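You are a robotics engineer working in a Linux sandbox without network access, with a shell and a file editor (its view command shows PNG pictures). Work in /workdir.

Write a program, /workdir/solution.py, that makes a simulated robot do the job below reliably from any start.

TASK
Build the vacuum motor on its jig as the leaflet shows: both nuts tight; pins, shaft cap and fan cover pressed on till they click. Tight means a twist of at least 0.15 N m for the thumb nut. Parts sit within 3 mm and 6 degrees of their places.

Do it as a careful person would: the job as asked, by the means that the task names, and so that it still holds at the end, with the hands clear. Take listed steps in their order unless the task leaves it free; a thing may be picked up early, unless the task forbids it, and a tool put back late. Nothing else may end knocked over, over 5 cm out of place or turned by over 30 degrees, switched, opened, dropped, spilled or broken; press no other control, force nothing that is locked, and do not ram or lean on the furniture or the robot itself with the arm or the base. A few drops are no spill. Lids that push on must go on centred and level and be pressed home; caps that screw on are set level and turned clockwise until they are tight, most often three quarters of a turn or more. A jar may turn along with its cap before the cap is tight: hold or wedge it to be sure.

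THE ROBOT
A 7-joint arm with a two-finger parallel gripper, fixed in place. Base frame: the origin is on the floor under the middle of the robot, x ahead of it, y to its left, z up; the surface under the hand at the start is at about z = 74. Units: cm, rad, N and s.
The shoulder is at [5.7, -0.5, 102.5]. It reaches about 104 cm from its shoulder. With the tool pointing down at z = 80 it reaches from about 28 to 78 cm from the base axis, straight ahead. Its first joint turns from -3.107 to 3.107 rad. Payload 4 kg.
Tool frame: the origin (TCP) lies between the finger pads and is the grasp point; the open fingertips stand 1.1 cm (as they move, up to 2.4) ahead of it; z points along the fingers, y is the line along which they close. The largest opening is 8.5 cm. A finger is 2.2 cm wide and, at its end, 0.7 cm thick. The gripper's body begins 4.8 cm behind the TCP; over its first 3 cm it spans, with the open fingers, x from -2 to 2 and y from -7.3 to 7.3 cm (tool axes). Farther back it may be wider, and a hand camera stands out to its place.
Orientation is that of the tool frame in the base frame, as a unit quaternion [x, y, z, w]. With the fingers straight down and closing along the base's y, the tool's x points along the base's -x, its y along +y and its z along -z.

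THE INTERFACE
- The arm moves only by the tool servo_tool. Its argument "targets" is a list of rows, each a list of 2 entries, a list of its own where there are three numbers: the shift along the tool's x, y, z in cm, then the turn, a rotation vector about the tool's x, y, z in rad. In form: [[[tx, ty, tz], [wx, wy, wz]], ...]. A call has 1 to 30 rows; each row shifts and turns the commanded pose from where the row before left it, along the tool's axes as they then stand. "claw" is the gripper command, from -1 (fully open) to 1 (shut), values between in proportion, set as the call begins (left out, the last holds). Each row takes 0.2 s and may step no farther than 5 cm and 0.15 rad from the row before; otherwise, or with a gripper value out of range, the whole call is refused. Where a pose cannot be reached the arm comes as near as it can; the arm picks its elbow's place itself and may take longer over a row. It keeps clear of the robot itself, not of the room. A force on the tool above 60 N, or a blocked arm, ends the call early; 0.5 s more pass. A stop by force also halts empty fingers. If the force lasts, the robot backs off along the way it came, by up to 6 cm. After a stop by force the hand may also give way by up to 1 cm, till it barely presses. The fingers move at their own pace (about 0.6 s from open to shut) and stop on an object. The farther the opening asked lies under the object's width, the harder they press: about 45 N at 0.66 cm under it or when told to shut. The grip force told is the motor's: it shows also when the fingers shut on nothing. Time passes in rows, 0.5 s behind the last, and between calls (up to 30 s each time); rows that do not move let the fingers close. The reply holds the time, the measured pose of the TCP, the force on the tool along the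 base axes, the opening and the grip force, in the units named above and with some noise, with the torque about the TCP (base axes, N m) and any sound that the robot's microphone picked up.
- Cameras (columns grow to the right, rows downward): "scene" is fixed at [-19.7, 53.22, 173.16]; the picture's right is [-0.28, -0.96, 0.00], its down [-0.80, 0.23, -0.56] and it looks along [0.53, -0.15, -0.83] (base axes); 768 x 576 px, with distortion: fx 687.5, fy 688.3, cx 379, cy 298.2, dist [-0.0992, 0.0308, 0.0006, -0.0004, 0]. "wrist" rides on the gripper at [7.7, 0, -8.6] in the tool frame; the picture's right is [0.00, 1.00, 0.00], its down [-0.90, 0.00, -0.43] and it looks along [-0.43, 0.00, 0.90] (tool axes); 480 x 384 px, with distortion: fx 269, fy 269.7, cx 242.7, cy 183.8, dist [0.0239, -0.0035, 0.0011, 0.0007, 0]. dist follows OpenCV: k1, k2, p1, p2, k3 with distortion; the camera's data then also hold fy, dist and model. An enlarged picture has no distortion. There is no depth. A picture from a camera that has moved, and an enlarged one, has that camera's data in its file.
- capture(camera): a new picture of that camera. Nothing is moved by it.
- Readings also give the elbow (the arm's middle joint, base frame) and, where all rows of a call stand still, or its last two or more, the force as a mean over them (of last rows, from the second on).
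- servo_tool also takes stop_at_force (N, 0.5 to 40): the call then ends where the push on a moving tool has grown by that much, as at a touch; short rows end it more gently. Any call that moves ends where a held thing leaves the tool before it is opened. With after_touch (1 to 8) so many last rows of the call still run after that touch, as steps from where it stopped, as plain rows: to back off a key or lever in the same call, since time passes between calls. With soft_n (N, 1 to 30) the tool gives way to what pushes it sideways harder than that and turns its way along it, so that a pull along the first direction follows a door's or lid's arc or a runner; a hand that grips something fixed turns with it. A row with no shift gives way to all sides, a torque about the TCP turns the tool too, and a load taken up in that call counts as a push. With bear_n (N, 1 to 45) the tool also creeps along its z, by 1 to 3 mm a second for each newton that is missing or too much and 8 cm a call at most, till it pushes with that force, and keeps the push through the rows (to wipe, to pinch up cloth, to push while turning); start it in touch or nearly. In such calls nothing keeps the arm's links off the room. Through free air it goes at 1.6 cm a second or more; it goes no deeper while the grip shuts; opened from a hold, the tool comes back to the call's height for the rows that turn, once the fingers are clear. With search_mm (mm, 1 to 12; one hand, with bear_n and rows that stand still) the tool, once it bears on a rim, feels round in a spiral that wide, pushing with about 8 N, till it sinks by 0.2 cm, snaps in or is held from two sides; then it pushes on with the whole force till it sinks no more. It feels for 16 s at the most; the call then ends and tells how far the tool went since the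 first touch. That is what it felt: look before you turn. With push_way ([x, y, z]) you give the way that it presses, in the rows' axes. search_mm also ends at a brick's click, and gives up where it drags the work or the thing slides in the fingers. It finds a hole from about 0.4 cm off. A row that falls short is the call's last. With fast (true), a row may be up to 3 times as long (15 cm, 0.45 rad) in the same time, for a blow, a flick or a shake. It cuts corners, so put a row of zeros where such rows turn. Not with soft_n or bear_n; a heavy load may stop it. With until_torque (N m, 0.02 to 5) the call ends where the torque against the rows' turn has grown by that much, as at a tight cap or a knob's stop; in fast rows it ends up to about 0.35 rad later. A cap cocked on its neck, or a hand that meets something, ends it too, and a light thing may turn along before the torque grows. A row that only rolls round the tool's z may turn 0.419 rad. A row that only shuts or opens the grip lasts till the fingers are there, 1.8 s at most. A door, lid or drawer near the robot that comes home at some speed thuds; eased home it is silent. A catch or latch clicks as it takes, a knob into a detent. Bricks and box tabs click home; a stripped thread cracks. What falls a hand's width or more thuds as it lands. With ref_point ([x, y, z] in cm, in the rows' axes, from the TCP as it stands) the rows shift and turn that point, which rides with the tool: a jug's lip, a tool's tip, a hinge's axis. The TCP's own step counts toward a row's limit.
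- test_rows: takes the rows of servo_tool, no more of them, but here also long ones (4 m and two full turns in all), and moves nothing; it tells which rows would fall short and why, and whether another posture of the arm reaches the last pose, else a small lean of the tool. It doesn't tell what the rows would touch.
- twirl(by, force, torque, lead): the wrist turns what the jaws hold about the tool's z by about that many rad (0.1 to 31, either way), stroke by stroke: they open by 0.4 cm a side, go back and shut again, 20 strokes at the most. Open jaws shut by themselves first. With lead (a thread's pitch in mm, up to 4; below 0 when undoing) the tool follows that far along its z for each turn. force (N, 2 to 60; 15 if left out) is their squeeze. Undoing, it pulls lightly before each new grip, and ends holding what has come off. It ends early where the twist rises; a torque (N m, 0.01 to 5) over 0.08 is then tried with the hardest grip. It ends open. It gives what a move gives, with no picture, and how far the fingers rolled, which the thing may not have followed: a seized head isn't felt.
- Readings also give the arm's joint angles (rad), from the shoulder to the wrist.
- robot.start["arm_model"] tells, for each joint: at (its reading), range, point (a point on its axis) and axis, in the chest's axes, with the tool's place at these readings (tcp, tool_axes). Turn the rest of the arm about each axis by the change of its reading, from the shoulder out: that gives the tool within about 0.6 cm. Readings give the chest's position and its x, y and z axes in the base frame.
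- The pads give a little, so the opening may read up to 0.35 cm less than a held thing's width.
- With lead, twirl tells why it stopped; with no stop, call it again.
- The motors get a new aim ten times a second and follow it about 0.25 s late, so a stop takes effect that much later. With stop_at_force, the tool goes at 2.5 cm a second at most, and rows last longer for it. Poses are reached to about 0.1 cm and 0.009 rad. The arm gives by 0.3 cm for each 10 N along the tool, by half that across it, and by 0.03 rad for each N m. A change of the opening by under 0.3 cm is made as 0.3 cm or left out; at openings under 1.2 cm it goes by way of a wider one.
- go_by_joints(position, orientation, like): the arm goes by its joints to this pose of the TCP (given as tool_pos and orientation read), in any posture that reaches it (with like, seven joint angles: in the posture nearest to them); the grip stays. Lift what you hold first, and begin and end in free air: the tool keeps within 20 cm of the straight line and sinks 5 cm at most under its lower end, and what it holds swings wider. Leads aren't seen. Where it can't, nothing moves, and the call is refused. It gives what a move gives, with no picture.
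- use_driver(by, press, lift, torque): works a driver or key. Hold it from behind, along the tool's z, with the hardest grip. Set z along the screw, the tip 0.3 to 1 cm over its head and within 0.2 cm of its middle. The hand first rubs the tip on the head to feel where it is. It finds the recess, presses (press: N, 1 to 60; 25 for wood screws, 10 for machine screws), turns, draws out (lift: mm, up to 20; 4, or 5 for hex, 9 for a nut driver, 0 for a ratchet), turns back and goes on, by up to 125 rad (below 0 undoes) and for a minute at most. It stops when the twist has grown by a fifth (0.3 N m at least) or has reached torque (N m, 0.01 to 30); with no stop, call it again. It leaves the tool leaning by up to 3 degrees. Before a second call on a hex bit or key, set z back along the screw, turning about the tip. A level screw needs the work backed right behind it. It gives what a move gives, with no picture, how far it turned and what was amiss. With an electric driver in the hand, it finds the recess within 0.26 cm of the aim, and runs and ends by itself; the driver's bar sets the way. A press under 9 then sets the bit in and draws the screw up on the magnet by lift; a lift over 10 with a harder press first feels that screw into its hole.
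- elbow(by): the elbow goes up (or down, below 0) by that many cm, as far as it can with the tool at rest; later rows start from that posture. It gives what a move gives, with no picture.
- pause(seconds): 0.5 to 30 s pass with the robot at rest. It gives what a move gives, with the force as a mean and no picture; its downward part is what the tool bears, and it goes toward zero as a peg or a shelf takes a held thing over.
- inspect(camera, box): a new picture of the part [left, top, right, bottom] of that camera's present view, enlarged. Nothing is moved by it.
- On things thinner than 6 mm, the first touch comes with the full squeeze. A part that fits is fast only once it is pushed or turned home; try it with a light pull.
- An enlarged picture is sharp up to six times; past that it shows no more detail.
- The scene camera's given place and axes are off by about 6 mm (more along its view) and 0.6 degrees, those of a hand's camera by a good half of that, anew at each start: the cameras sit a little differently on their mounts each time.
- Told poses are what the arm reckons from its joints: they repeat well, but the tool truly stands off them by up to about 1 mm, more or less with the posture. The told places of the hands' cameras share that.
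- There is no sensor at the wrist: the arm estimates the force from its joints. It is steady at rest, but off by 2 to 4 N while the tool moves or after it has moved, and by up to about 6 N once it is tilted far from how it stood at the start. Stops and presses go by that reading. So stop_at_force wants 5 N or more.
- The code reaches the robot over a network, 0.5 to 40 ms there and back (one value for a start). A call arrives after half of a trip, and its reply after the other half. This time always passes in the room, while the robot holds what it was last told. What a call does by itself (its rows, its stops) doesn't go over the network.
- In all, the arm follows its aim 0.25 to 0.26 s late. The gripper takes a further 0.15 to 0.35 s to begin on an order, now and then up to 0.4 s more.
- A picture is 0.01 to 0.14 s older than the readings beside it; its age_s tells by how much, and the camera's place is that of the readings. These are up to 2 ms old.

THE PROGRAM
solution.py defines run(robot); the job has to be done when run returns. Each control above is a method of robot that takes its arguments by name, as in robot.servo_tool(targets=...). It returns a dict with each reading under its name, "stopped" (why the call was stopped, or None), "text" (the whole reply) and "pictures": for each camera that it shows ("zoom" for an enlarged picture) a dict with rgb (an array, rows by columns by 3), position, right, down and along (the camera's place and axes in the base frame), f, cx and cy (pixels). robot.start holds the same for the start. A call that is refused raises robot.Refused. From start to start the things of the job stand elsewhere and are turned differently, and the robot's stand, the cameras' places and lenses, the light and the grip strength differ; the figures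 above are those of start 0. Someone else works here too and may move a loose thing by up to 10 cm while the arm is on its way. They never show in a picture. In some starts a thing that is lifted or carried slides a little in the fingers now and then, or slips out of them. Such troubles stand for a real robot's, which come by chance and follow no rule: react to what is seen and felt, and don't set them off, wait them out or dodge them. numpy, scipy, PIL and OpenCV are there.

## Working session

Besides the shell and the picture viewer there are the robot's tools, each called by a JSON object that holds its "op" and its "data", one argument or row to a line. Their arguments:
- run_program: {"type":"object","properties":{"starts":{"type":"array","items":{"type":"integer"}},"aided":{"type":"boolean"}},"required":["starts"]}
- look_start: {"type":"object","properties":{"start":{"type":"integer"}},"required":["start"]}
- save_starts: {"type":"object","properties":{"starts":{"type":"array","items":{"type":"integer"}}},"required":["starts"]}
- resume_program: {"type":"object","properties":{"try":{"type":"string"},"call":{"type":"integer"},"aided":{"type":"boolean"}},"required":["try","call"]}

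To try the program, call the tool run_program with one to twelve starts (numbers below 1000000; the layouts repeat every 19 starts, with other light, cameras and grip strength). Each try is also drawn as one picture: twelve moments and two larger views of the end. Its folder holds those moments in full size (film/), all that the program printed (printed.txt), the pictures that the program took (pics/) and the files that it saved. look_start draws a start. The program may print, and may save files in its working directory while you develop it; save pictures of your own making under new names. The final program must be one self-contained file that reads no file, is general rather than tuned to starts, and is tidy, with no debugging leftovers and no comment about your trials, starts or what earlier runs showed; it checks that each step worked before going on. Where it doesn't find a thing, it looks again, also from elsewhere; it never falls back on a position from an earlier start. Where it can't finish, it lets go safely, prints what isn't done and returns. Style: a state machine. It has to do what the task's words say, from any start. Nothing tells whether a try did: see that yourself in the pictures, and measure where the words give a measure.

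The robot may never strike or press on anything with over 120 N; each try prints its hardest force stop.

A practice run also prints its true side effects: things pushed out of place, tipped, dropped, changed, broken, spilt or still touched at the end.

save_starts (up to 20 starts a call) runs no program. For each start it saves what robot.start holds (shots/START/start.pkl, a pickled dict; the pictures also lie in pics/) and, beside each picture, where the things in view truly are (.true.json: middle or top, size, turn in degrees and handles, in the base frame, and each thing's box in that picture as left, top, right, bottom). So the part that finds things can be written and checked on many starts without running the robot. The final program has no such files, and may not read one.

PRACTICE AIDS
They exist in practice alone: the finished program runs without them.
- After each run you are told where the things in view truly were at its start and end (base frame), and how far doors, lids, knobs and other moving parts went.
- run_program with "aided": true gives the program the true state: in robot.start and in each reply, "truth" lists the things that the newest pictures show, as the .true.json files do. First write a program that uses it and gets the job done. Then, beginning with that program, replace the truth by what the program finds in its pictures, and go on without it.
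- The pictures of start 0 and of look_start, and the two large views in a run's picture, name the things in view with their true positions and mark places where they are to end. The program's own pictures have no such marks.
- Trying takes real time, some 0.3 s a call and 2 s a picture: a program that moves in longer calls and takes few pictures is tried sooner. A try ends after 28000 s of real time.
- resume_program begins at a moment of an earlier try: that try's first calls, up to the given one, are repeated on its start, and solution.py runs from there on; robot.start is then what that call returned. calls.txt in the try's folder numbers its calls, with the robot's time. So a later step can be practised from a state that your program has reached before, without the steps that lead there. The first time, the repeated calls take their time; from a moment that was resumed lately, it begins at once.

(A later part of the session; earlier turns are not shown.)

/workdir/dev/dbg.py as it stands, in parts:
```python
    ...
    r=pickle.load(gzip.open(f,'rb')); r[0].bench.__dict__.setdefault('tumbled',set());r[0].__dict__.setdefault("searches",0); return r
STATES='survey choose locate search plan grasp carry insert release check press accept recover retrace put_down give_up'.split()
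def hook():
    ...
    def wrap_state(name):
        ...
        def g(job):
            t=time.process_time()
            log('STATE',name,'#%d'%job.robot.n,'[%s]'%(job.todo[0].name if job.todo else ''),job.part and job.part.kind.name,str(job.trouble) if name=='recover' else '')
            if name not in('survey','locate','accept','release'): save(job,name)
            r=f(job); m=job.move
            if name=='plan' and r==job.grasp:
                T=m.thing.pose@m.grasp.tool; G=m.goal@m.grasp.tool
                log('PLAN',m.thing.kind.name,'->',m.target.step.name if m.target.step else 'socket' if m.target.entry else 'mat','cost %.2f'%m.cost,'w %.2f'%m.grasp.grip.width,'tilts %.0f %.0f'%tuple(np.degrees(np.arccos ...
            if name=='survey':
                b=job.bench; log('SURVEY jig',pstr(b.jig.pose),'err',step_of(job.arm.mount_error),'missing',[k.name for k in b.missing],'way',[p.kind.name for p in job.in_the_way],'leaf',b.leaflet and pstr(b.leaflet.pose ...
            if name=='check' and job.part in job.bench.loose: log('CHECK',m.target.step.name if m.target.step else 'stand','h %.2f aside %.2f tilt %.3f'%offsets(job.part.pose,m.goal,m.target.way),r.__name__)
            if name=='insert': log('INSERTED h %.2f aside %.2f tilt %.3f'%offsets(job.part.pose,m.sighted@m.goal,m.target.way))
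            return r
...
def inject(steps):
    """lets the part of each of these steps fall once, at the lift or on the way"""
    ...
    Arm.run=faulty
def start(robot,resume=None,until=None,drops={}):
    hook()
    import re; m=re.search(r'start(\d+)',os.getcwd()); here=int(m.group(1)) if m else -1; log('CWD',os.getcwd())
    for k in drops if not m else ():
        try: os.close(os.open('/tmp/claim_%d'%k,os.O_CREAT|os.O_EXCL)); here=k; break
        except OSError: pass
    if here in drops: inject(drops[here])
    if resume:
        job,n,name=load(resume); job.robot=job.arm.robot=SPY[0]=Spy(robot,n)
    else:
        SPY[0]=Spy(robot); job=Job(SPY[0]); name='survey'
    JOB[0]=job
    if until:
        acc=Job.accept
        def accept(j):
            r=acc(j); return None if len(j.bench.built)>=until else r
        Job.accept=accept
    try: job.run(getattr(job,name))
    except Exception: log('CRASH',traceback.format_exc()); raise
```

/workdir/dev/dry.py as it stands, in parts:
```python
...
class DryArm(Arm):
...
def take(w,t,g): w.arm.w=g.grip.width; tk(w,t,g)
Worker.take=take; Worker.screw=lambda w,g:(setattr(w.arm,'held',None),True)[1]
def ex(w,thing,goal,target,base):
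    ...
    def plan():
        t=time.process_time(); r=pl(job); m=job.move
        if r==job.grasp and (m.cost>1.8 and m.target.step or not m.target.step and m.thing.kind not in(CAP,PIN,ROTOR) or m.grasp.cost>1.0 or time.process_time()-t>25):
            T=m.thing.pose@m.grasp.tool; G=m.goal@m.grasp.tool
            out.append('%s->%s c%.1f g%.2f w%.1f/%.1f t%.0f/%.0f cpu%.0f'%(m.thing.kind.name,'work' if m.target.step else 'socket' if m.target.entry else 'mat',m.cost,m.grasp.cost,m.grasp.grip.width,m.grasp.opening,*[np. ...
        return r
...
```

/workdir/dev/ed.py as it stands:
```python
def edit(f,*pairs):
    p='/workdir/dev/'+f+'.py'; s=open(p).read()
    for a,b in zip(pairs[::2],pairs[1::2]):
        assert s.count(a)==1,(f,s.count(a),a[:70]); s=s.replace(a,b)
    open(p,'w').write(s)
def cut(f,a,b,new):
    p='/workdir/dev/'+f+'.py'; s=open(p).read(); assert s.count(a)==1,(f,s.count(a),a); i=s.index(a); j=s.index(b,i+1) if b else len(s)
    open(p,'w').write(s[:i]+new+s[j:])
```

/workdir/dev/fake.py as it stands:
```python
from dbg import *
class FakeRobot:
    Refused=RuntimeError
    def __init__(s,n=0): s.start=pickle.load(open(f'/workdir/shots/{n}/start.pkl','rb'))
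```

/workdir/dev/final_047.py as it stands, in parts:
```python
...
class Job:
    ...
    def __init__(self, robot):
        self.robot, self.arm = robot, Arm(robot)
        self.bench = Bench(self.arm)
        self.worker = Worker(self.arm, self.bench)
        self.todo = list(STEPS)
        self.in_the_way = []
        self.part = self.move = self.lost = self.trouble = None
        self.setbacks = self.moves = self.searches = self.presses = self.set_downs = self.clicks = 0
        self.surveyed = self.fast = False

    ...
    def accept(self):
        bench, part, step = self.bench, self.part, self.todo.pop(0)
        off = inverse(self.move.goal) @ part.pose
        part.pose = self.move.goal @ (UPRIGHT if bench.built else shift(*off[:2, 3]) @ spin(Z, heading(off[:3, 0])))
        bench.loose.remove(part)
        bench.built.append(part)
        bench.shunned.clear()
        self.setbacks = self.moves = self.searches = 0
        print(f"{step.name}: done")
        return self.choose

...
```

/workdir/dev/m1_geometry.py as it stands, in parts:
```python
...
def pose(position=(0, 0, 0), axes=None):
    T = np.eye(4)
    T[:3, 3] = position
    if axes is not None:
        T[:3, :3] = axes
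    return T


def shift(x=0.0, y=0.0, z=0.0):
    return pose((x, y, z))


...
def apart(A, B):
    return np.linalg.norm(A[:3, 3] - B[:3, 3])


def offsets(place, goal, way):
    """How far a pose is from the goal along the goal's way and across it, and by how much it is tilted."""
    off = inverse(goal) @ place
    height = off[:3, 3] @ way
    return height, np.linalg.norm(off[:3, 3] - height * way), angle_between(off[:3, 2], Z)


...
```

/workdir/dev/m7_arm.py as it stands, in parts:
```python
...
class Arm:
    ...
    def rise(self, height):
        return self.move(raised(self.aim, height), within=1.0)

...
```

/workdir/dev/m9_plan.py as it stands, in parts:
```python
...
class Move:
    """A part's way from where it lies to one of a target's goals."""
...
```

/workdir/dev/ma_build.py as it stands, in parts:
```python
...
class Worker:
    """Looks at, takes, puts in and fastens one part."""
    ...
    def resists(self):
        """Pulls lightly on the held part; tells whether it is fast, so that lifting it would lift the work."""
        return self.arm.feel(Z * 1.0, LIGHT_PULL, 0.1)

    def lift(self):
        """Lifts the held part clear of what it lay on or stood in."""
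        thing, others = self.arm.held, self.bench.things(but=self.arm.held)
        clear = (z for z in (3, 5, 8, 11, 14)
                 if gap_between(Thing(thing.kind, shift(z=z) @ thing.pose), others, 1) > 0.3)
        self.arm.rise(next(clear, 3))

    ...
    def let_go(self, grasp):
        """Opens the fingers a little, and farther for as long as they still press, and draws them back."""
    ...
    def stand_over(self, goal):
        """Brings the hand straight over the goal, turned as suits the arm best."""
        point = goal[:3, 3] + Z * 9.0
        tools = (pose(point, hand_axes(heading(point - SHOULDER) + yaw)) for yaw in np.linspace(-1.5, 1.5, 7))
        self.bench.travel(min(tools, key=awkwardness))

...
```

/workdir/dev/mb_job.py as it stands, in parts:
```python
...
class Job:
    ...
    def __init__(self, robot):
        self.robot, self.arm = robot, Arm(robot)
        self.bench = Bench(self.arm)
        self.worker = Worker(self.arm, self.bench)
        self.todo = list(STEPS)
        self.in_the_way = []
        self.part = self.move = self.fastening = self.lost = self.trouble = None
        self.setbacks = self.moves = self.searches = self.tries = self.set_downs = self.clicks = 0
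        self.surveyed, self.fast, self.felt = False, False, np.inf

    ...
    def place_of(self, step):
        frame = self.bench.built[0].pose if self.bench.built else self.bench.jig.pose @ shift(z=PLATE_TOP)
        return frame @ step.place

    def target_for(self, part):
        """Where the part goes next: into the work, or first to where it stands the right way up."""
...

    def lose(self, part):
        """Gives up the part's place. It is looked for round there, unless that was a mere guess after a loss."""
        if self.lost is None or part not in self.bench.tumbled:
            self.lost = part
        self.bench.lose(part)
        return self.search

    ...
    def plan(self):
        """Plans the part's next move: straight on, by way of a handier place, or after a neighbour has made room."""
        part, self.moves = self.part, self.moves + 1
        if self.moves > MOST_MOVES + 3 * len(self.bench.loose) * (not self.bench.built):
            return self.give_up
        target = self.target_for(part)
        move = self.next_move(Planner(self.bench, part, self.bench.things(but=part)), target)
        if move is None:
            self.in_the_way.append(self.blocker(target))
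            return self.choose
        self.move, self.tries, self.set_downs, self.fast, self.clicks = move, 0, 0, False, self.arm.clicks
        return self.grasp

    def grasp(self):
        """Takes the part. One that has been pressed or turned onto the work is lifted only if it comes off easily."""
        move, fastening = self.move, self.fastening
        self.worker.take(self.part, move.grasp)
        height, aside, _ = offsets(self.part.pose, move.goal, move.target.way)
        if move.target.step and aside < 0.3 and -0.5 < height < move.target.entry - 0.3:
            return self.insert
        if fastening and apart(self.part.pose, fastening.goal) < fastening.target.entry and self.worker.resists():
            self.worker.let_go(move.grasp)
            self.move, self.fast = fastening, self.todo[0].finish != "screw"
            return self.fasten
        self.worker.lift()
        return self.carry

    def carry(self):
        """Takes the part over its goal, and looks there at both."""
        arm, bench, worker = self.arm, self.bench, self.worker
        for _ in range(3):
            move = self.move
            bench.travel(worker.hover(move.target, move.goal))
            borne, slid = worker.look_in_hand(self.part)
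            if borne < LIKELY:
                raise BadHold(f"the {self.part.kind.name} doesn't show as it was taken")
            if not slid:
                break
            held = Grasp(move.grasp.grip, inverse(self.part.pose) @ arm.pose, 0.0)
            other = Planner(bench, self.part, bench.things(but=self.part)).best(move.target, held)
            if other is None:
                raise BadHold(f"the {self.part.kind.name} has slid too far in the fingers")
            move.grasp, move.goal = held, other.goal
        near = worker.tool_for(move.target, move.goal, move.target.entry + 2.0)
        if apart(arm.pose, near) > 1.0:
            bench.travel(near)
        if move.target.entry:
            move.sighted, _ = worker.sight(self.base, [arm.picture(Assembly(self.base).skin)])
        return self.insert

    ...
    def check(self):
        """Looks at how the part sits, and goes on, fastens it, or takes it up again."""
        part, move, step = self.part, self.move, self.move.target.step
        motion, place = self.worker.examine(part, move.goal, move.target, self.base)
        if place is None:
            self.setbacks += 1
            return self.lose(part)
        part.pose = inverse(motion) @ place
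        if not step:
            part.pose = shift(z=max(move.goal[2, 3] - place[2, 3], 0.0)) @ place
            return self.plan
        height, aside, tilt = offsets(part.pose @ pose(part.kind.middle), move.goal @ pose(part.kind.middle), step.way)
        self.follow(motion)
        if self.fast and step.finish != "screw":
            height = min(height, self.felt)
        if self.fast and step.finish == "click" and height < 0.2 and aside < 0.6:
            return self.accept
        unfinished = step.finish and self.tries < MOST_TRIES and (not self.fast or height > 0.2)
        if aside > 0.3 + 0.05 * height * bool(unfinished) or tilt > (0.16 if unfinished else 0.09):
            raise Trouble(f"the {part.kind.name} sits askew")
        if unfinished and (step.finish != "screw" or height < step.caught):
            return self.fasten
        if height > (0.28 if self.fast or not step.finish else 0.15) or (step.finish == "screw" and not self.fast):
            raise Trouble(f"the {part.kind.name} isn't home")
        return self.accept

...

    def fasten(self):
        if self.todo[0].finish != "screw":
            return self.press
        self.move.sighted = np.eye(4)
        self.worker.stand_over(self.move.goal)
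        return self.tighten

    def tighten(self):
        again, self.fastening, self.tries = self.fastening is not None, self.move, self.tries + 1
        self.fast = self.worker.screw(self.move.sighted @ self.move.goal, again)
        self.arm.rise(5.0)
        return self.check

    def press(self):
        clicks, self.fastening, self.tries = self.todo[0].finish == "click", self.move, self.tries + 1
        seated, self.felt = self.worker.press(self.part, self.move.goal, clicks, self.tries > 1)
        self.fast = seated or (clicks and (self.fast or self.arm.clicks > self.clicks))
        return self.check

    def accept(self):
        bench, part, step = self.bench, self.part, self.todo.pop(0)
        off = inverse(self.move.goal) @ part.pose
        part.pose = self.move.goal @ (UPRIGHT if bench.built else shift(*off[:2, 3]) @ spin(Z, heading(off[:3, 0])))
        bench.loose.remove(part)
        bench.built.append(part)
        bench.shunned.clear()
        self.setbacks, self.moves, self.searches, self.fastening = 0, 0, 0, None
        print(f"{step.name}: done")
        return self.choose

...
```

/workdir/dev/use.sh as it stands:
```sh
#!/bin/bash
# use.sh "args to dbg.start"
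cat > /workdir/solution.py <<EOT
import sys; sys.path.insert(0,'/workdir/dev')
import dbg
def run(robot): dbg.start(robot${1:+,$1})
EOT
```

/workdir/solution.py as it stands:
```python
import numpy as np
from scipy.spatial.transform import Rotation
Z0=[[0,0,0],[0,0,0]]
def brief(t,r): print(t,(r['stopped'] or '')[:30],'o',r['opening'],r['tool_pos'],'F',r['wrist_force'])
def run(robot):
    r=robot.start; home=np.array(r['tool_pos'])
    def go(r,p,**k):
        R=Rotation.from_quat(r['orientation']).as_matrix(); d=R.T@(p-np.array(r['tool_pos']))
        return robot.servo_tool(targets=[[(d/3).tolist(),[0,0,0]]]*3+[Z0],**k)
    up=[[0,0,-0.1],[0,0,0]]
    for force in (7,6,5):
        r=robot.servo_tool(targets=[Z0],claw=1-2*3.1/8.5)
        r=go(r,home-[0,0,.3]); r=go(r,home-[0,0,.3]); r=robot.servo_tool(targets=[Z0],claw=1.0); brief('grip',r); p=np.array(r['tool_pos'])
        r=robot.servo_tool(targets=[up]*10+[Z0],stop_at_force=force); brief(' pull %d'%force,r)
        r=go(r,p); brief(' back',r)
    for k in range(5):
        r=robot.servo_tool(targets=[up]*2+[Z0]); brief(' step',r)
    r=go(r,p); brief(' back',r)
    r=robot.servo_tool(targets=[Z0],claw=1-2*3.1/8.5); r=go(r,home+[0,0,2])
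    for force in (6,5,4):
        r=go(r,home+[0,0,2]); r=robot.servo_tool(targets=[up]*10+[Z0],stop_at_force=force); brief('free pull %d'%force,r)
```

```bash
cd /workdir/dev; cat > _e.py <<'E'
from ed import *
edit('mb_job',
'self.part = self.move = self.fastening = self.lost','self.part = self.move = self.lost',
'''        self.setbacks, self.moves, self.searches, self.fastening = 0, 0, 0, None
''','''        self.setbacks = self.moves = self.searches = 0
''',
'''        self.move, self.tries, self.set_downs, self.fast, self.clicks = move, 0, 0, False, self.arm.clicks
''','''        self.move, self.set_downs = move, 0
''',
'''    def lose(self, part):
''','''    def on_its_seat(self, part):
        """Whether the part stands where the present step presses or turns it on."""
        step = self.todo[0]
        upright = part.kind is step.kind and part.pose[2, 2] > 0.8
        return step.finish and upright and apart(part.pose, self.place_of(step)) < step.entry

    def lose(self, part):
''')
cut('mb_job','''    def grasp(self):''','''    def carry(self):''','''    def grasp(self):
        """Takes the part. One that stands on its seat is lifted only if it comes off easily, else fastened on."""
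        part, move, step = self.part, self.move, self.todo[0]
        self.worker.take(part, move.grasp)
        if self.on_its_seat(part) and self.worker.resists():
            self.move = Move(part, move.grasp, self.target_for(part), self.place_of(step), 0.0)
            self.worker.let_go(move.grasp)
            self.fast = step.finish == "click"
            return self.fasten
        self.tries, self.fast, self.clicks = 0, False, self.arm.clicks
        height, aside, _ = offsets(part.pose, move.goal, move.target.way)
        if move.target.step and aside < 0.3 and -0.5 < height < move.target.entry - 0.3:
            return self.insert
        self.worker.lift()
        return self.carry

''')
cut('mb_job','''        if self.fast and step.finish != "screw":''','''        if aside > 0.3 + 0.05''','''        if self.fast and (step.finish != "press" or self.tries > 2) and min(height, self.felt) < 0.2 and aside < 0.6:
            return self.accept
        unfinished = bool(step.finish) and self.tries < MOST_TRIES and (not self.fast or height > 0.2 or tilt > 0.09)
''')
edit('mb_job','height * bool(unfinished)','height * unfinished',
'''        """Looks at how the part sits, and goes on, fastens it, or takes it up again."""''',
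'''        """Looks at how the part sits, and goes on, fastens it, or takes it up again. Once it is fast, the height at
        which the fingertips felt it counts as much as the pictures do."""''')
cut('mb_job','''    def fasten(self):''','''    def accept(self):''','''    def fasten(self):
        if self.todo[0].finish != "screw":
            return self.press
        self.move.sighted = np.eye(4)
        self.worker.stand_over(self.move.goal)
        return self.tighten

    def tighten(self):
        self.tries, self.felt = self.tries + 1, np.inf
        self.fast = self.worker.screw(self.move.sighted @ self.move.goal, self.tries > 1)
        self.arm.rise(5.0)
        return self.check

    def press(self):
        clicks, self.tries = self.todo[0].finish == "click", self.tries + 1
        seated, self.felt = self.worker.press(self.part, self.move.goal, clicks, self.tries > 1)
        self.fast = seated or (clicks and (self.fast or self.arm.clicks > self.clicks))
        return self.check

''')
edit('dbg',"release check press accept","release check fasten tighten press accept",
"'h %.2f aside %.2f tilt %.3f'%offsets(job.part.pose,m.goal,m.target.way),r.__name__)","'h %.2f aside %.2f tilt %.3f'%offsets(job.part.pose,m.goal,m.target.way),r.__name__,'fast',job.fast,'felt %.2f'%job.felt,'tries',job.tries)",
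"            r=f(job); m=job.move\n","""            try: r=f(job)
            except Trouble as e:
                if name=='check': log('CHECKFAIL',e,'h %.2f aside %.2f tilt %.3f'%offsets(job.part.pose,job.move.goal,job.move.target.way),'fast',job.fast,'felt %.2f'%job.felt,'tries',job.tries)
                raise
            m=job.move
""",
"def start(robot,resume=None,until=None,drops={}):\n    hook()\n",'''def mislead(plan):
    """plan: {step index: fault}. high: pictures put the fastened part 0.4 too high; askew: 0.7 aside, once fast, twice;
    short: the first screwing ends after one twirl"""
    ex,sc,count=Worker.examine,Worker.screw,{}
    def examine(w,thing,goal,target,base):
        motion,place=ex(w,thing,goal,target,base); job=JOB[0]; k=18-len(job.todo); fault=plan.get(k)
        if place is not None and target.step and job.tries:
            if fault=='high': place=shift(z=.4)@place; log('SAY INJECTED high')
            if fault=='askew' and count.get(k,0)<1: count[k]=1; place=shift(x=.65)@place; log('SAY INJECTED askew')
        return motion,place
    def screw(w,goal,again):
        k=18-len(JOB[0].todo)
        if plan.get(k)=='short' and k not in count:
            count[k]=1; note=w.arm.note; spy=w.arm.robot; tw=spy.twirl
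            def twirl(**a): return dict(tw(**a),opening=0.0)
            spy.twirl=twirl; log('SAY INJECTED short')
            try: return sc(w,goal,again)
            finally: del spy.twirl
        return sc(w,goal,again)
    Worker.examine,Worker.screw=examine,screw
def start(robot,resume=None,until=None,drops={},faults={}):
    hook()
''',
"    if here in drops: inject(drops[here])\n","    if here in drops: inject(drops[here])\n    if here in faults: mislead(faults[here])\n",
"for k in drops if not m else ():","for k in {**drops,**faults} if not m else ():")
edit('dry',"Worker.screw=lambda w,g:","Worker.screw=lambda w,g,a:")
E
./py _e.py; grep -h "^CWD" ../runs/050_start11[45]/log.txt; cat ../runs/050_start114/solution.py; ls /tmp/claim_* 2>/dev/null; (timeout 500 ./py dry.py 3 & timeout 500 ./py dry.py 13; wait); for k in "lower bearing" "upper bearing" "first lock pin" "second lock pin" "first thumb nut" "second thumb nut" "shaft cap" "fan cover" "inlet seal" "spacer" "collar" "impeller" "rotor" "stator" "fan bracket" "first brush holder" "second brush holder" "end frame"; do grep -h "^CHECK $k" ../runs/04[0-9]*/log.txt ../runs/050*/log.txt | grep accept | awk -v k="$k" '{h=$(NF-5);a=$(NF-3);t=$(NF-1); if(h>H)H=h; if(a>A)A=a; if(t>T)T=t} END{print k, NR, "max h",H,"aside",A,"tilt",T}'; done
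```

```text
CWD /workdir/runs/050_start114
CWD /workdir/runs/050_start115
import sys; sys.path.insert(0,'/workdir/dev')
import dbg
def run(robot): dbg.start(robot,drops={114:(0,3,8,14),115:(2,6,10,14,17),116:(1,3,9,13,15),117:(4,7,11,14,16),118:(2,5,9,12,17),119:(3,7,8,13,14)})
3 cpu 138 bad [] missing [] way ['inlet seal', 'bearing', 'lock pin'] | lock pin->mat c8.2 g0.96 w1.2/2.2 t15/15 cpu51 | bearing->mat c1.5 g0.30 w2.5/3.5 t0/0 cpu1 | inlet seal->mat c4.0 g0.38 w0.9/1.9 t30/30 cpu1 | bearing->work c2.5 g0.39 w2.5/3.5 t45/45 cpu15 | fan cover->mat c4.3 g0.28 w4.3/5.3 t60/60 cpu1 | The motor is built.
13 cpu 233 bad [] missing [] way ['collar', 'lock pin'] | lock pin->mat c7.0 g0.11 w1.2/2.2 t0/0 cpu69 | collar->mat c2.5 g0.51 w1.5/2.5 t0/0 cpu2 | bearing->work c2.5 g0.39 w2.5/3.5 t45/45 cpu15 | lock pin->socket c3.1 g0.57 w1.2/2.2 t30/60 cpu70 | The motor is built.
lower bearing 19 max h 0.16 aside 0.11 tilt 0.019
upper bearing 17 max h 0.08 aside 0.11 tilt 0.014
first lock pin 18 max h 0.13 aside 0.09 tilt 0.012
second lock pin 17 max h 0.10 aside 0.07 tilt 0.014
first thumb nut 16 max h 0.02 aside 0.12 tilt 0.025
second thumb nut 16 max h 0.03 aside 0.18 tilt 0.035
shaft cap 15 max h 0.05 aside 0.08 tilt 0.024
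fan cover 15 max h 0.18 aside 0.08 tilt 0.022
inlet seal 15 max h  aside 0.08 tilt 0.031
spacer 16 max h 0.05 aside 0.13 tilt 0.023
collar 15 max h 0.16 aside 0.08 tilt 0.024
impeller 16 max h 0.01 aside 0.12 tilt 0.017
rotor 18 max h 0.13 aside 0.28 tilt 0.027
stator 18 max h 0.10 aside 0.18 tilt 0.032
fan bracket 17 max h 0.01 aside 0.11 tilt 0.009
first brush holder 18 max h 0.01 aside 0.17 tilt 0.032
second brush holder 18 max h  aside 0.22 tilt 0.032
end frame 19 max h 0.05 aside 0.07 tilt 0.005
```

```bash
cd /workdir; dev/use.sh "faults={133:{6:'high',9:'askew',10:'short',15:'high'},134:{7:'askew',11:'askew',16:'high',17:'high'},135:{1:'high',11:'short',15:'askew',16:'askew',17:'askew'},136:{6:'askew',9:'high',11:'high'}}"; cat solution.py
```

```text
import sys; sys.path.insert(0,'/workdir/dev')
import dbg
def run(robot): dbg.start(robot,faults={133:{6:'high',9:'askew',10:'short',15:'high'},134:{7:'askew',11:'askew',16:'high',17:'high'},135:{1:'high',11:'short',15:'askew',16:'askew',17:'askew'},136:{6:'askew',9:'high',11:'high'}})
```

{"op": "run_program", "data": {
  "starts": [127,131,133,134,135,136]
}}

```text
start 127: the program ran to its end; ended at 2184 s after 1004 calls; force stops 0; side effects: none; picture: runs/057_start127/film.png
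truly, at the start (base frame, cm): end frame middle [37.8, 27.8, 79.8], turned -114.0 degrees; wound stator middle [30.0, 39.8, 76.3], turned 170.0 degrees; wound rotor middle [82.6, 14.9, 76.0], turned -116.0 degrees; fan bracket middle [44.0, 61.2, 75.5], turned 100.0 degrees; shaft spacer middle [54.1, 4.0, 74.5], turned -18.0 degrees; fan impeller middle [48.5, 42.5, 75.0], turned -49.0 degrees; flanged collar middle [65.1, 17.0, 74.5], turned -157.0 degrees; inlet seal middle [69.2, 25.6, 74.5], turned -148.0 degrees; motor bearing middle [74.9, -2.6, 74.4], turned 33.0 degrees; brush holder middle [45.3, 16.7, 74.7], turned 74.0 degrees; motor bearing middle [92.8, 6.8, 74.4], turned -59.0 degrees; brush holder middle [64.8, 34.9, 74.7], turned 167.0 degrees; shaft cap middle [58.5, 8.9, 74.7], turned 63.0 degrees; fan cover middle [90.5, -9.6, 76.7], turned 81.0 degrees; lock pin middle [61.2, 5.6, 74.6], turned -79.0 degrees; lock pin middle [57.5, 22.9, 76.0], turned 72.0 degrees
truly, at the end (base frame, cm): end frame middle [56.9, 24.4, 81.2], turned 135.0 degrees; wound stator middle [56.9, 24.5, 82.1], turned 135.0 degrees; fan bracket middle [56.9, 24.4, 85.1], turned 136.0 degrees; fan impeller middle [56.9, 24.4, 88.8], turned -64.0 degrees; flanged collar middle [56.9, 24.4, 88.4], turned -91.0 degrees; inlet seal middle [56.9, 24.4, 90.3], turned -149.0 degrees; brush holder middle [59.9, 21.4, 78.5], turned -45.0 degrees; shaft cap middle [56.9, 24.4, 89.9], turned -59.0 degrees; fan cover middle [56.9, 24.4, 88.2], turned 115.0 degrees; lock pin middle [60.3, 21.1, 79.4], turned 164.0 degrees; leaflet middle [84.3, 40.3, 87.3], turned -49.0 degrees

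start 131: the program ran to its end; ended at 1720 s after 791 calls; force stops 0; side effects: none; picture: runs/057_start131/film.png
truly, at the start (base frame, cm): end frame middle [21.6, 41.0, 79.8], turned -34.0 degrees; wound stator middle [8.5, 53.2, 76.3], turned 43.0 degrees; wound rotor middle [60.9, 33.2, 76.0], turned -79.0 degrees; fan bracket middle [30.3, 69.3, 75.5], turned 108.0 degrees; shaft spacer middle [27.3, 33.4, 74.5], turned 45.0 degrees; fan impeller middle [39.7, 52.4, 75.0], turned 146.0 degrees; flanged collar middle [43.4, 13.5, 74.5], turned -30.0 degrees; inlet seal middle [71.0, -7.2, 74.5], turned 30.0 degrees; motor bearing middle [63.3, 2.7, 74.4], turned 82.0 degrees; brush holder middle [39.5, 23.8, 74.7], turned -166.0 degrees; motor bearing middle [49.7, 48.0, 74.4], turned 139.0 degrees; brush holder middle [49.7, 23.5, 74.7], turned -160.0 degrees; shaft cap middle [55.3, 6.6, 74.7], turned -12.0 degrees; fan cover middle [82.1, 21.5, 76.7], turned 36.0 degrees; lock pin middle [66.8, 30.2, 74.6], turned -25.0 degrees; lock pin middle [32.3, 35.7, 74.6], turned -111.0 degrees
truly, at the end (base frame, cm): end frame middle [46.3, 35.0, 81.2], turned 135.0 degrees; wound stator middle [46.4, 35.1, 82.1], turned -45.0 degrees; fan bracket middle [46.3, 35.1, 85.1], turned 135.0 degrees; fan impeller middle [46.3, 35.1, 88.7], turned 135.0 degrees; flanged collar middle [46.3, 35.1, 88.4], turned 3.0 degrees; inlet seal middle [46.4, 35.1, 90.3], turned 62.0 degrees; brush holder middle [43.4, 38.0, 78.5], turned 135.0 degrees; brush holder middle [49.3, 32.1, 78.5], turned -45.0 degrees; shaft cap middle [46.3, 35.1, 89.9], turned 133.0 degrees; fan cover middle [46.3, 35.1, 88.2], turned 68.0 degrees; lock pin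 middle [43.0, 38.4, 79.4], turned 16.0 degrees; lock pin middle [49.7, 31.7, 79.4], turned -136.0 degrees; leaflet middle [69.1, 58.8, 87.3], turned -53.0 degrees

start 133: the program ran to its end; ended at 1659 s after 772 calls; force stops 0; side effects: none; picture: runs/057_start133/film.png
truly, at the start (base frame, cm): end frame middle [25.2, 42.9, 79.8], turned -14.0 degrees; wound stator middle [13.8, 56.0, 76.3], turned -139.0 degrees; wound rotor middle [55.9, 0.4, 76.0], turned -8.0 degrees; fan bracket middle [23.1, 70.0, 75.5], turned -80.0 degrees; shaft spacer middle [35.6, 48.5, 74.5], turned -54.0 degrees; fan impeller middle [40.8, 56.9, 75.0], turned -44.0 degrees; flanged collar middle [48.6, 22.7, 74.5], turned -15.0 degrees; inlet seal middle [54.6, 43.1, 74.5], turned 122.0 degrees; motor bearing middle [35.4, 21.6, 74.4], turned 52.0 degrees; brush holder middle [29.1, 31.4, 74.7], turned 56.0 degrees; motor bearing middle [67.5, -3.2, 74.4], turned 170.0 degrees; brush holder middle [48.9, 46.7, 74.7], turned -140.0 degrees; shaft cap middle [62.3, 38.0, 74.7], turned 169.0 degrees; fan cover middle [80.7, 10.7, 76.7], turned -14.0 degrees; lock pin middle [67.4, 5.3, 74.6], turned -107.0 degrees; lock pin middle [54.7, 48.3, 74.6], turned 79.0 degrees
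truly, at the end (base frame, cm): end frame middle [46.3, 35.0, 81.2], turned -45.0 degrees; wound stator middle [46.4, 35.1, 82.1], turned 135.0 degrees; wound rotor middle [46.3, 35.0, 82.9], turned 43.0 degrees; fan bracket middle [46.3, 35.0, 85.1], turned -45.0 degrees; shaft spacer middle [35.6, 48.5, 74.5], turned -54.0 degrees; fan impeller middle [40.8, 56.9, 75.0], turned -44.0 degrees; flanged collar middle [48.6, 22.7, 74.5], turned -15.0 degrees; inlet seal middle [54.6, 43.1, 74.5], turned 122.0 degrees; motor bearing middle [46.3, 35.0, 76.8], turned -128.0 degrees; brush holder middle [49.3, 32.1, 78.5], turned -46.0 degrees; motor bearing middle [46.3, 35.0, 86.3], turned -141.0 degrees; shaft cap middle [62.3, 38.0, 74.7], turned 169.0 degrees; fan cover middle [80.7, 10.7, 76.7], turned -14.0 degrees; lock pin middle [49.6, 31.7, 79.4], turned -154.0 degrees; thumb nut middle [50.4, 11.0, 74.9], turned -92.0 degrees; thumb nut middle [45.4, 14.1, 74.9], turned 79.0 degrees

start 134: the program ran to its end; ended at 959 s after 503 calls; force stops 0; side effects: none; picture: runs/057_start134/film.png
truly, at the start (base frame, cm): end frame middle [28.3, 40.0, 79.8], turned -49.0 degrees; wound stator middle [13.6, 50.6, 76.3], turned -73.0 degrees; wound rotor middle [56.9, 5.0, 76.0], turned 34.0 degrees; fan bracket middle [24.2, 69.9, 75.5], turned 68.0 degrees; shaft spacer middle [76.8, 3.4, 74.5], turned -178.0 degrees; fan impeller middle [47.4, 51.4, 75.0], turned 56.0 degrees; flanged collar middle [36.2, 31.6, 74.5], turned -143.0 degrees; inlet seal middle [59.9, 36.0, 74.5], turned -165.0 degrees; motor bearing middle [35.7, 24.6, 74.4], turned -170.0 degrees; brush holder middle [42.3, 27.4, 74.7], turned -48.0 degrees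; motor bearing middle [44.7, 19.5, 74.4], turned 39.0 degrees; brush holder middle [50.4, 16.5, 74.7], turned -133.0 degrees; shaft cap middle [70.2, 1.2, 74.7], turned -169.0 degrees; fan cover middle [81.3, 13.5, 76.7], turned -45.0 degrees; lock pin middle [90.5, 17.6, 74.6], turned 90.0 degrees; lock pin middle [73.3, 9.3, 74.6], turned -144.0 degrees
truly, at the end (base frame, cm): end frame middle [49.9, 31.4, 81.2], turned 135.0 degrees; wound stator middle [49.9, 31.5, 82.1], turned -45.0 degrees; wound rotor middle [49.9, 31.4, 82.9], turned -165.0 degrees; fan bracket middle [24.2, 69.9, 75.5], turned 68.0 degrees; shaft spacer middle [76.8, 3.4, 74.5], turned -178.0 degrees; fan impeller middle [47.4, 51.4, 75.0], turned 56.0 degrees; flanged collar middle [36.2, 31.6, 74.5], turned -143.0 degrees; inlet seal middle [59.9, 36.0, 74.5], turned -165.0 degrees; motor bearing middle [35.7, 24.6, 74.4], turned -170.0 degrees; brush holder middle [46.9, 34.4, 78.5], turned 135.0 degrees; brush holder middle [52.8, 28.5, 78.5], turned -45.0 degrees; shaft cap middle [70.2, 1.2, 74.7], turned -169.0 degrees; fan cover middle [81.3, 13.5, 76.7], turned -45.0 degrees; lock pin middle [46.6, 34.8, 79.4], turned -165.0 degrees; lock pin middle [53.2, 28.1, 79.4], turned -133.0 degrees; thumb nut middle [72.7, 25.4, 74.9], turned -46.0 degrees

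start 135: the program ran to its end; ended at 2890 s after 1364 calls; force stops 0; side effects: none; picture: runs/057_start135/film.png
truly, at the start (base frame, cm): end frame middle [38.2, 25.4, 79.8], turned 121.0 degrees; wound stator middle [23.1, 38.2, 76.3], turned 134.0 degrees; wound rotor middle [73.0, -10.8, 76.0], turned 175.0 degrees; fan bracket middle [44.0, 57.2, 75.5], turned -154.0 degrees; shaft spacer middle [61.6, -3.8, 74.5], turned 125.0 degrees; fan impeller middle [49.8, 38.0, 75.0], turned -168.0 degrees; flanged collar middle [69.7, 1.3, 74.5], turned 13.0 degrees; inlet seal middle [74.2, 21.6, 74.5], turned -61.0 degrees; motor bearing middle [48.0, 16.0, 74.4], turned 5.0 degrees; brush holder middle [54.5, 6.9, 74.7], turned -153.0 degrees; motor bearing middle [79.4, 12.5, 74.4], turned -53.0 degrees; brush holder middle [66.2, 27.3, 74.7], turned 140.0 degrees; shaft cap middle [59.7, 11.6, 74.7], turned 128.0 degrees; fan cover middle [93.3, 7.1, 76.7], turned 93.0 degrees; lock pin middle [58.8, -6.6, 74.6], turned 169.0 degrees; lock pin middle [68.9, 5.5, 74.6], turned -55.0 degrees
truly, at the end (base frame, cm): end frame middle [56.9, 24.4, 81.2], turned -45.0 degrees; wound stator middle [57.0, 24.5, 82.1], turned 135.0 degrees; wound rotor middle [56.9, 24.4, 82.9], turned 87.0 degrees; fan bracket middle [56.9, 24.4, 85.1], turned 135.0 degrees; fan impeller middle [56.9, 24.5, 88.8], turned 179.0 degrees; flanged collar middle [56.9, 24.4, 88.4], turned 29.0 degrees; inlet seal middle [56.9, 24.4, 90.3], turned -46.0 degrees; motor bearing middle [56.9, 24.4, 76.8], turned 6.0 degrees; brush holder middle [59.9, 21.5, 78.5], turned -45.0 degrees; shaft cap middle [56.9, 24.4, 89.9], turned 140.0 degrees; fan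 cover middle [56.9, 24.4, 88.2], turned 122.0 degrees; lock pin middle [60.2, 21.1, 79.4], turned 162.0 degrees

start 136: the program ran to its end; ended at 2276 s after 900 calls; force stops 1, the hardest at 60 N; side effects: none; picture: runs/057_start136/film.png
truly, at the start (base frame, cm): end frame middle [41.1, 36.7, 79.8], turned 160.0 degrees; wound stator middle [30.7, 46.4, 76.3], turned -60.0 degrees; wound rotor middle [75.8, 37.0, 76.0], turned 43.0 degrees; fan bracket middle [38.5, 61.1, 75.5], turned 77.0 degrees; shaft spacer middle [66.1, 20.6, 74.5], turned 78.0 degrees; fan impeller middle [54.4, 49.4, 75.0], turned 136.0 degrees; flanged collar middle [68.4, 5.0, 74.5], turned -15.0 degrees; inlet seal middle [68.6, 41.4, 74.5], turned 4.0 degrees; motor bearing middle [59.1, 23.6, 74.4], turned -151.0 degrees; brush holder middle [47.4, 25.9, 74.7], turned -58.0 degrees; motor bearing middle [86.3, 20.1, 74.4], turned 60.0 degrees; brush holder middle [54.9, 19.5, 74.7], turned -50.0 degrees; shaft cap middle [72.3, 8.4, 74.7], turned -54.0 degrees; fan cover middle [101.8, 21.9, 76.7], turned 7.0 degrees; lock pin middle [59.2, 38.1, 76.0], turned -162.0 degrees; lock pin middle [79.8, 27.0, 74.6], turned 43.0 degrees
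truly, at the end (base frame, cm): end frame middle [60.5, 35.0, 81.2], turned 136.0 degrees; wound stator middle [60.5, 35.1, 82.1], turned -44.0 degrees; wound rotor middle [60.4, 35.0, 82.9], turned 145.0 degrees; fan bracket middle [60.5, 35.0, 85.1], turned 135.0 degrees; shaft spacer middle [66.1, 20.6, 74.5], turned 78.0 degrees; fan impeller middle [54.4, 49.4, 75.0], turned 136.0 degrees; flanged collar middle [68.4, 5.0, 74.5], turned -15.0 degrees; inlet seal middle [41.9, 48.0, 74.5], turned -26.0 degrees; motor bearing middle [60.4, 35.0, 86.3], turned -164.0 degrees; motor bearing middle [60.4, 35.0, 76.8], turned -46.0 degrees; brush holder middle [63.4, 32.0, 78.5], turned -44.0 degrees; shaft cap middle [72.3, 8.4, 74.7], turned -54.0 degrees; fan cover middle [101.8, 21.9, 76.7], turned 7.0 degrees; lock pin middle [63.8, 31.7, 79.4], turned 30.0 degrees; thumb nut middle [62.9, 37.5, 86.5], turned -93.0 degrees; thumb nut middle [58.0, 32.5, 86.5], turned -27.0 degrees
```

```bash
cd /workdir; for s in 127 131 133 134; do echo "=== $s"; grep -E "^SAY|^CHECKFAIL|^CRASH|^CHECK.*(fasten|tries [2-9])" runs/057_start$s/log.txt | grep -v -E "^SAY (end frame|stator|rotor|spacer|impeller|collar|fan bracket|.*holder): done" | cut -c1-140 | uniq -c | cut -c5- | head -52; done
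```

```text
=== 127
  1 SAY lower bearing: the fingers did not get the bearing
  1 CHECK lower bearing h 0.34 aside 0.16 tilt 0.015 fasten fast False felt inf tries 0
  1 SAY lower bearing: done
  1 SAY first lock pin: the lock pin left the fingers
  1 CHECK first lock pin h 0.71 aside 0.04 tilt 0.013 fasten fast False felt -0.13 tries 0
  1 SAY first lock pin: done
  1 CHECK second lock pin h 0.40 aside 0.23 tilt 0.012 fasten fast False felt -0.16 tries 0
  1 SAY second lock pin: done
  1 CHECK upper bearing h 3.36 aside 0.06 tilt 0.007 fasten fast False felt -0.21 tries 0
  1 SAY upper bearing: done
  1 SAY first thumb nut: done
  1 CHECKFAIL the thumb nut sits askew h 0.28 aside 0.80 tilt 0.012 fast True felt inf tries 1
  1 SAY second thumb nut: the thumb nut sits askew
  3 SAY second thumb nut: the fingers did not get the thumb nut
  1 CHECK second thumb nut h -0.13 aside 0.13 tilt 0.040 accept fast True felt inf tries 2
  1 SAY second thumb nut: done
  1 SAY spacer: the spacer left the fingers
  1 CHECK shaft cap h -0.02 aside 0.18 tilt 0.017 fasten fast False felt inf tries 0
  1 SAY shaft cap: done
  1 CHECK fan cover h 0.08 aside 0.16 tilt 0.007 fasten fast False felt -0.16 tries 0
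  1 SAY fan cover: done
  1 CHECK inlet seal h 0.87 aside 0.07 tilt 0.015 fasten fast False felt 0.01 tries 0
  1 SAY inlet seal: done
  1 SAY The motor is built.
=== 131
  1 CHECK lower bearing h 0.41 aside 0.10 tilt 0.009 fasten fast False felt inf tries 0
  1 SAY lower bearing: done
  1 CHECK first lock pin h 0.63 aside 0.04 tilt 0.012 fasten fast False felt 0.03 tries 0
  1 SAY first lock pin: done
  1 CHECK second lock pin h 0.74 aside 0.05 tilt 0.009 fasten fast False felt -0.06 tries 0
  1 SAY second lock pin: done
  1 CHECK upper bearing h -0.04 aside 0.05 tilt 0.005 fasten fast False felt -0.01 tries 0
  1 SAY upper bearing: done
  1 SAY first thumb nut: done
  1 SAY second thumb nut: done
  1 CHECK shaft cap h 0.47 aside 0.12 tilt 0.016 fasten fast False felt inf tries 0
  1 SAY shaft cap: done
  1 CHECK fan cover h 0.09 aside 0.02 tilt 0.006 fasten fast False felt -0.08 tries 0
  1 SAY fan cover: done
  1 CHECK inlet seal h 0.78 aside 0.07 tilt 0.002 fasten fast False felt 0.13 tries 0
  1 SAY inlet seal: done
  1 SAY The motor is built.
=== 133
  1 CHECK lower bearing h 0.51 aside 0.14 tilt 0.017 fasten fast False felt inf tries 0
  1 SAY lower bearing: done
  1 SAY rotor: the rotor left the fingers
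  1 CHECK first lock pin h 0.49 aside 0.03 tilt 0.006 fasten fast False felt -0.04 tries 0
  1 SAY INJECTED high
  1 SAY first lock pin: done
  1 CHECK second lock pin h 0.50 aside 0.06 tilt 0.013 fasten fast False felt -0.10 tries 0
  1 SAY second lock pin: done
  1 CHECK upper bearing h 3.60 aside 0.02 tilt 0.018 fasten fast False felt -0.10 tries 0
  1 SAY INJECTED askew
  1 CHECKFAIL the bearing sits askew h 0.04 aside 0.63 tilt 0.007 fast True felt -0.11 tries 1
  1 SAY upper bearing: the bearing sits askew
  2 SAY upper bearing: there is no way to move the bearing
  1 SAY upper bearing: the bearing doesn't show under the fingers
  2 SAY upper bearing: the bearing doesn't show anywhere
  1 SAY upper bearing: there is no way to move the bearing
  1 SAY upper bearing: the bearing doesn't show anywhere
  1 SAY upper bearing: there is no way to move the bearing
  1 SAY upper bearing: the bearing doesn't show anywhere
  1 SAY Not done: upper bearing, first thumb nut, second thumb nut, spacer, impeller, collar, shaft cap, fan cover, inlet seal
=== 134
  1 CHECK lower bearing h 0.48 aside 0.04 tilt 0.006 fasten fast False felt inf tries 0
  1 SAY lower bearing: done
  1 CHECK first lock pin h 0.66 aside 0.06 tilt 0.004 fasten fast False felt -0.01 tries 0
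  1 SAY first lock pin: done
  1 CHECK second lock pin h 0.72 aside 0.08 tilt 0.010 fasten fast False felt -0.03 tries 0
  1 SAY INJECTED askew
  1 CHECKFAIL the lock pin sits askew h 0.05 aside 0.63 tilt 0.007 fast True felt -0.02 tries 1
  1 SAY second lock pin: the lock pin sits askew
  9 SAY second lock pin: the lock pin doesn't show under the fingers
  1 SAY Not done: second lock pin, fan bracket, upper bearing, first thumb nut, second thumb nut, spacer, impeller, collar, shaft cap, fan cover
```

```bash
cd /workdir; for s in 135 136; do echo "=== $s"; grep -E "^SAY|^CHECKFAIL|^CRASH|^CHECK.*(tries [2-9])|^STATE (fasten|give)" runs/057_start$s/log.txt | grep -v -E "^SAY (end frame|stator|rotor|spacer|impeller|collar|fan bracket|.*holder): done|^STATE fasten" | cut -c1-140 | uniq -c | cut -c5- | head -62; done
```

```text
=== 135
  1 SAY end frame: the lock pin left the fingers
  2 SAY INJECTED high
  1 CHECK lower bearing h 0.39 aside 0.05 tilt 0.010 fasten fast True felt -0.07 tries 2
  1 SAY INJECTED high
  1 CHECK lower bearing h 0.38 aside 0.04 tilt 0.009 accept fast True felt -0.03 tries 3
  1 SAY lower bearing: done
  1 SAY first lock pin: the lock pin left the fingers
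  1 SAY first lock pin: done
  1 SAY second lock pin: done
  1 SAY upper bearing: done
  1 SAY first thumb nut: done
  1 SAY INJECTED short
  1 CHECK second thumb nut h -0.07 aside 0.07 tilt 0.008 accept fast True felt inf tries 2
  1 SAY second thumb nut: done
  1 SAY impeller: the impeller left the fingers
  1 SAY INJECTED askew
  1 CHECKFAIL the shaft cap sits askew h -0.07 aside 0.63 tilt 0.015 fast True felt -0.14 tries 1
  1 SAY shaft cap: the shaft cap sits askew
  1 CHECK shaft cap h -0.09 aside 0.01 tilt 0.012 accept fast True felt -0.13 tries 2
  1 SAY shaft cap: done
  1 SAY INJECTED askew
  1 CHECKFAIL the fan cover sits askew h -0.02 aside 0.64 tilt 0.009 fast True felt 0.07 tries 1
  1 SAY fan cover: the fan cover sits askew
  1 CHECK fan cover h 0.03 aside 0.04 tilt 0.010 accept fast True felt 0.12 tries 2
  1 SAY fan cover: done
  1 SAY INJECTED askew
  1 CHECKFAIL the inlet seal sits askew h -0.09 aside 0.63 tilt 0.013 fast True felt -0.11 tries 1
  1 SAY inlet seal: the inlet seal sits askew
  2 SAY inlet seal: there is no way to move the inlet seal
  7 SAY inlet seal: the inlet seal doesn't show anywhere
  1 STATE give_up #1363 [inlet seal] inlet seal 
  1 SAY Not done: inlet seal
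=== 136
  1 SAY end frame: the fingers did not get the lock pin
  1 SAY lower bearing: done
  1 SAY INJECTED askew
  1 SAY first lock pin: done
  1 SAY second lock pin: the fingers did not get the lock pin
  1 SAY second lock pin: done
  2 SAY INJECTED high
  1 CHECK upper bearing h 0.29 aside 0.05 tilt 0.006 fasten fast True felt -0.09 tries 2
  1 SAY INJECTED high
  1 CHECK upper bearing h 0.34 aside 0.05 tilt 0.008 accept fast True felt -0.12 tries 3
  1 SAY upper bearing: done
  1 SAY first thumb nut: done
  2 SAY INJECTED high
  1 CHECK second thumb nut h 0.34 aside 0.02 tilt 0.012 fasten fast True felt inf tries 2
  1 SAY INJECTED high
  1 CHECK second thumb nut h 0.33 aside 0.03 tilt 0.015 fasten fast True felt inf tries 3
  1 SAY INJECTED high
  1 CHECKFAIL the thumb nut isn't home h 0.33 aside 0.07 tilt 0.008 fast True felt inf tries 4
  1 SAY second thumb nut: the thumb nut isn't home
  3 SAY second thumb nut: the fingers did not get the thumb nut
  1 SAY INJECTED high
  1 CHECKFAIL the thumb nut isn't home h 0.30 aside 0.08 tilt 0.024 fast True felt inf tries 5
  1 SAY second thumb nut: the thumb nut isn't home
  1 SAY INJECTED high
  1 CHECKFAIL the thumb nut isn't home h 0.35 aside 0.03 tilt 0.017 fast True felt inf tries 6
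  1 SAY second thumb nut: the thumb nut isn't home
  1 SAY INJECTED high
  1 CHECKFAIL the thumb nut isn't home h 0.35 aside 0.03 tilt 0.016 fast True felt inf tries 7
  1 SAY second thumb nut: the thumb nut isn't home
  1 SAY INJECTED high
  1 CHECKFAIL the thumb nut isn't home h 0.32 aside 0.07 tilt 0.018 fast True felt inf tries 8
  1 SAY second thumb nut: the thumb nut isn't home
  1 SAY INJECTED high
  1 CHECKFAIL the thumb nut isn't home h 0.32 aside 0.07 tilt 0.021 fast True felt inf tries 9
  1 SAY second thumb nut: the thumb nut isn't home
  1 SAY INJECTED high
  1 CHECKFAIL the thumb nut isn't home h 0.32 aside 0.07 tilt 0.020 fast True felt inf tries 10
  1 SAY second thumb nut: the thumb nut isn't home
  1 STATE give_up #898 [second thumb nut] thumb nut 
  1 SAY Not done: second thumb nut, spacer, impeller, collar, shaft cap, fan cover, inlet seal
```

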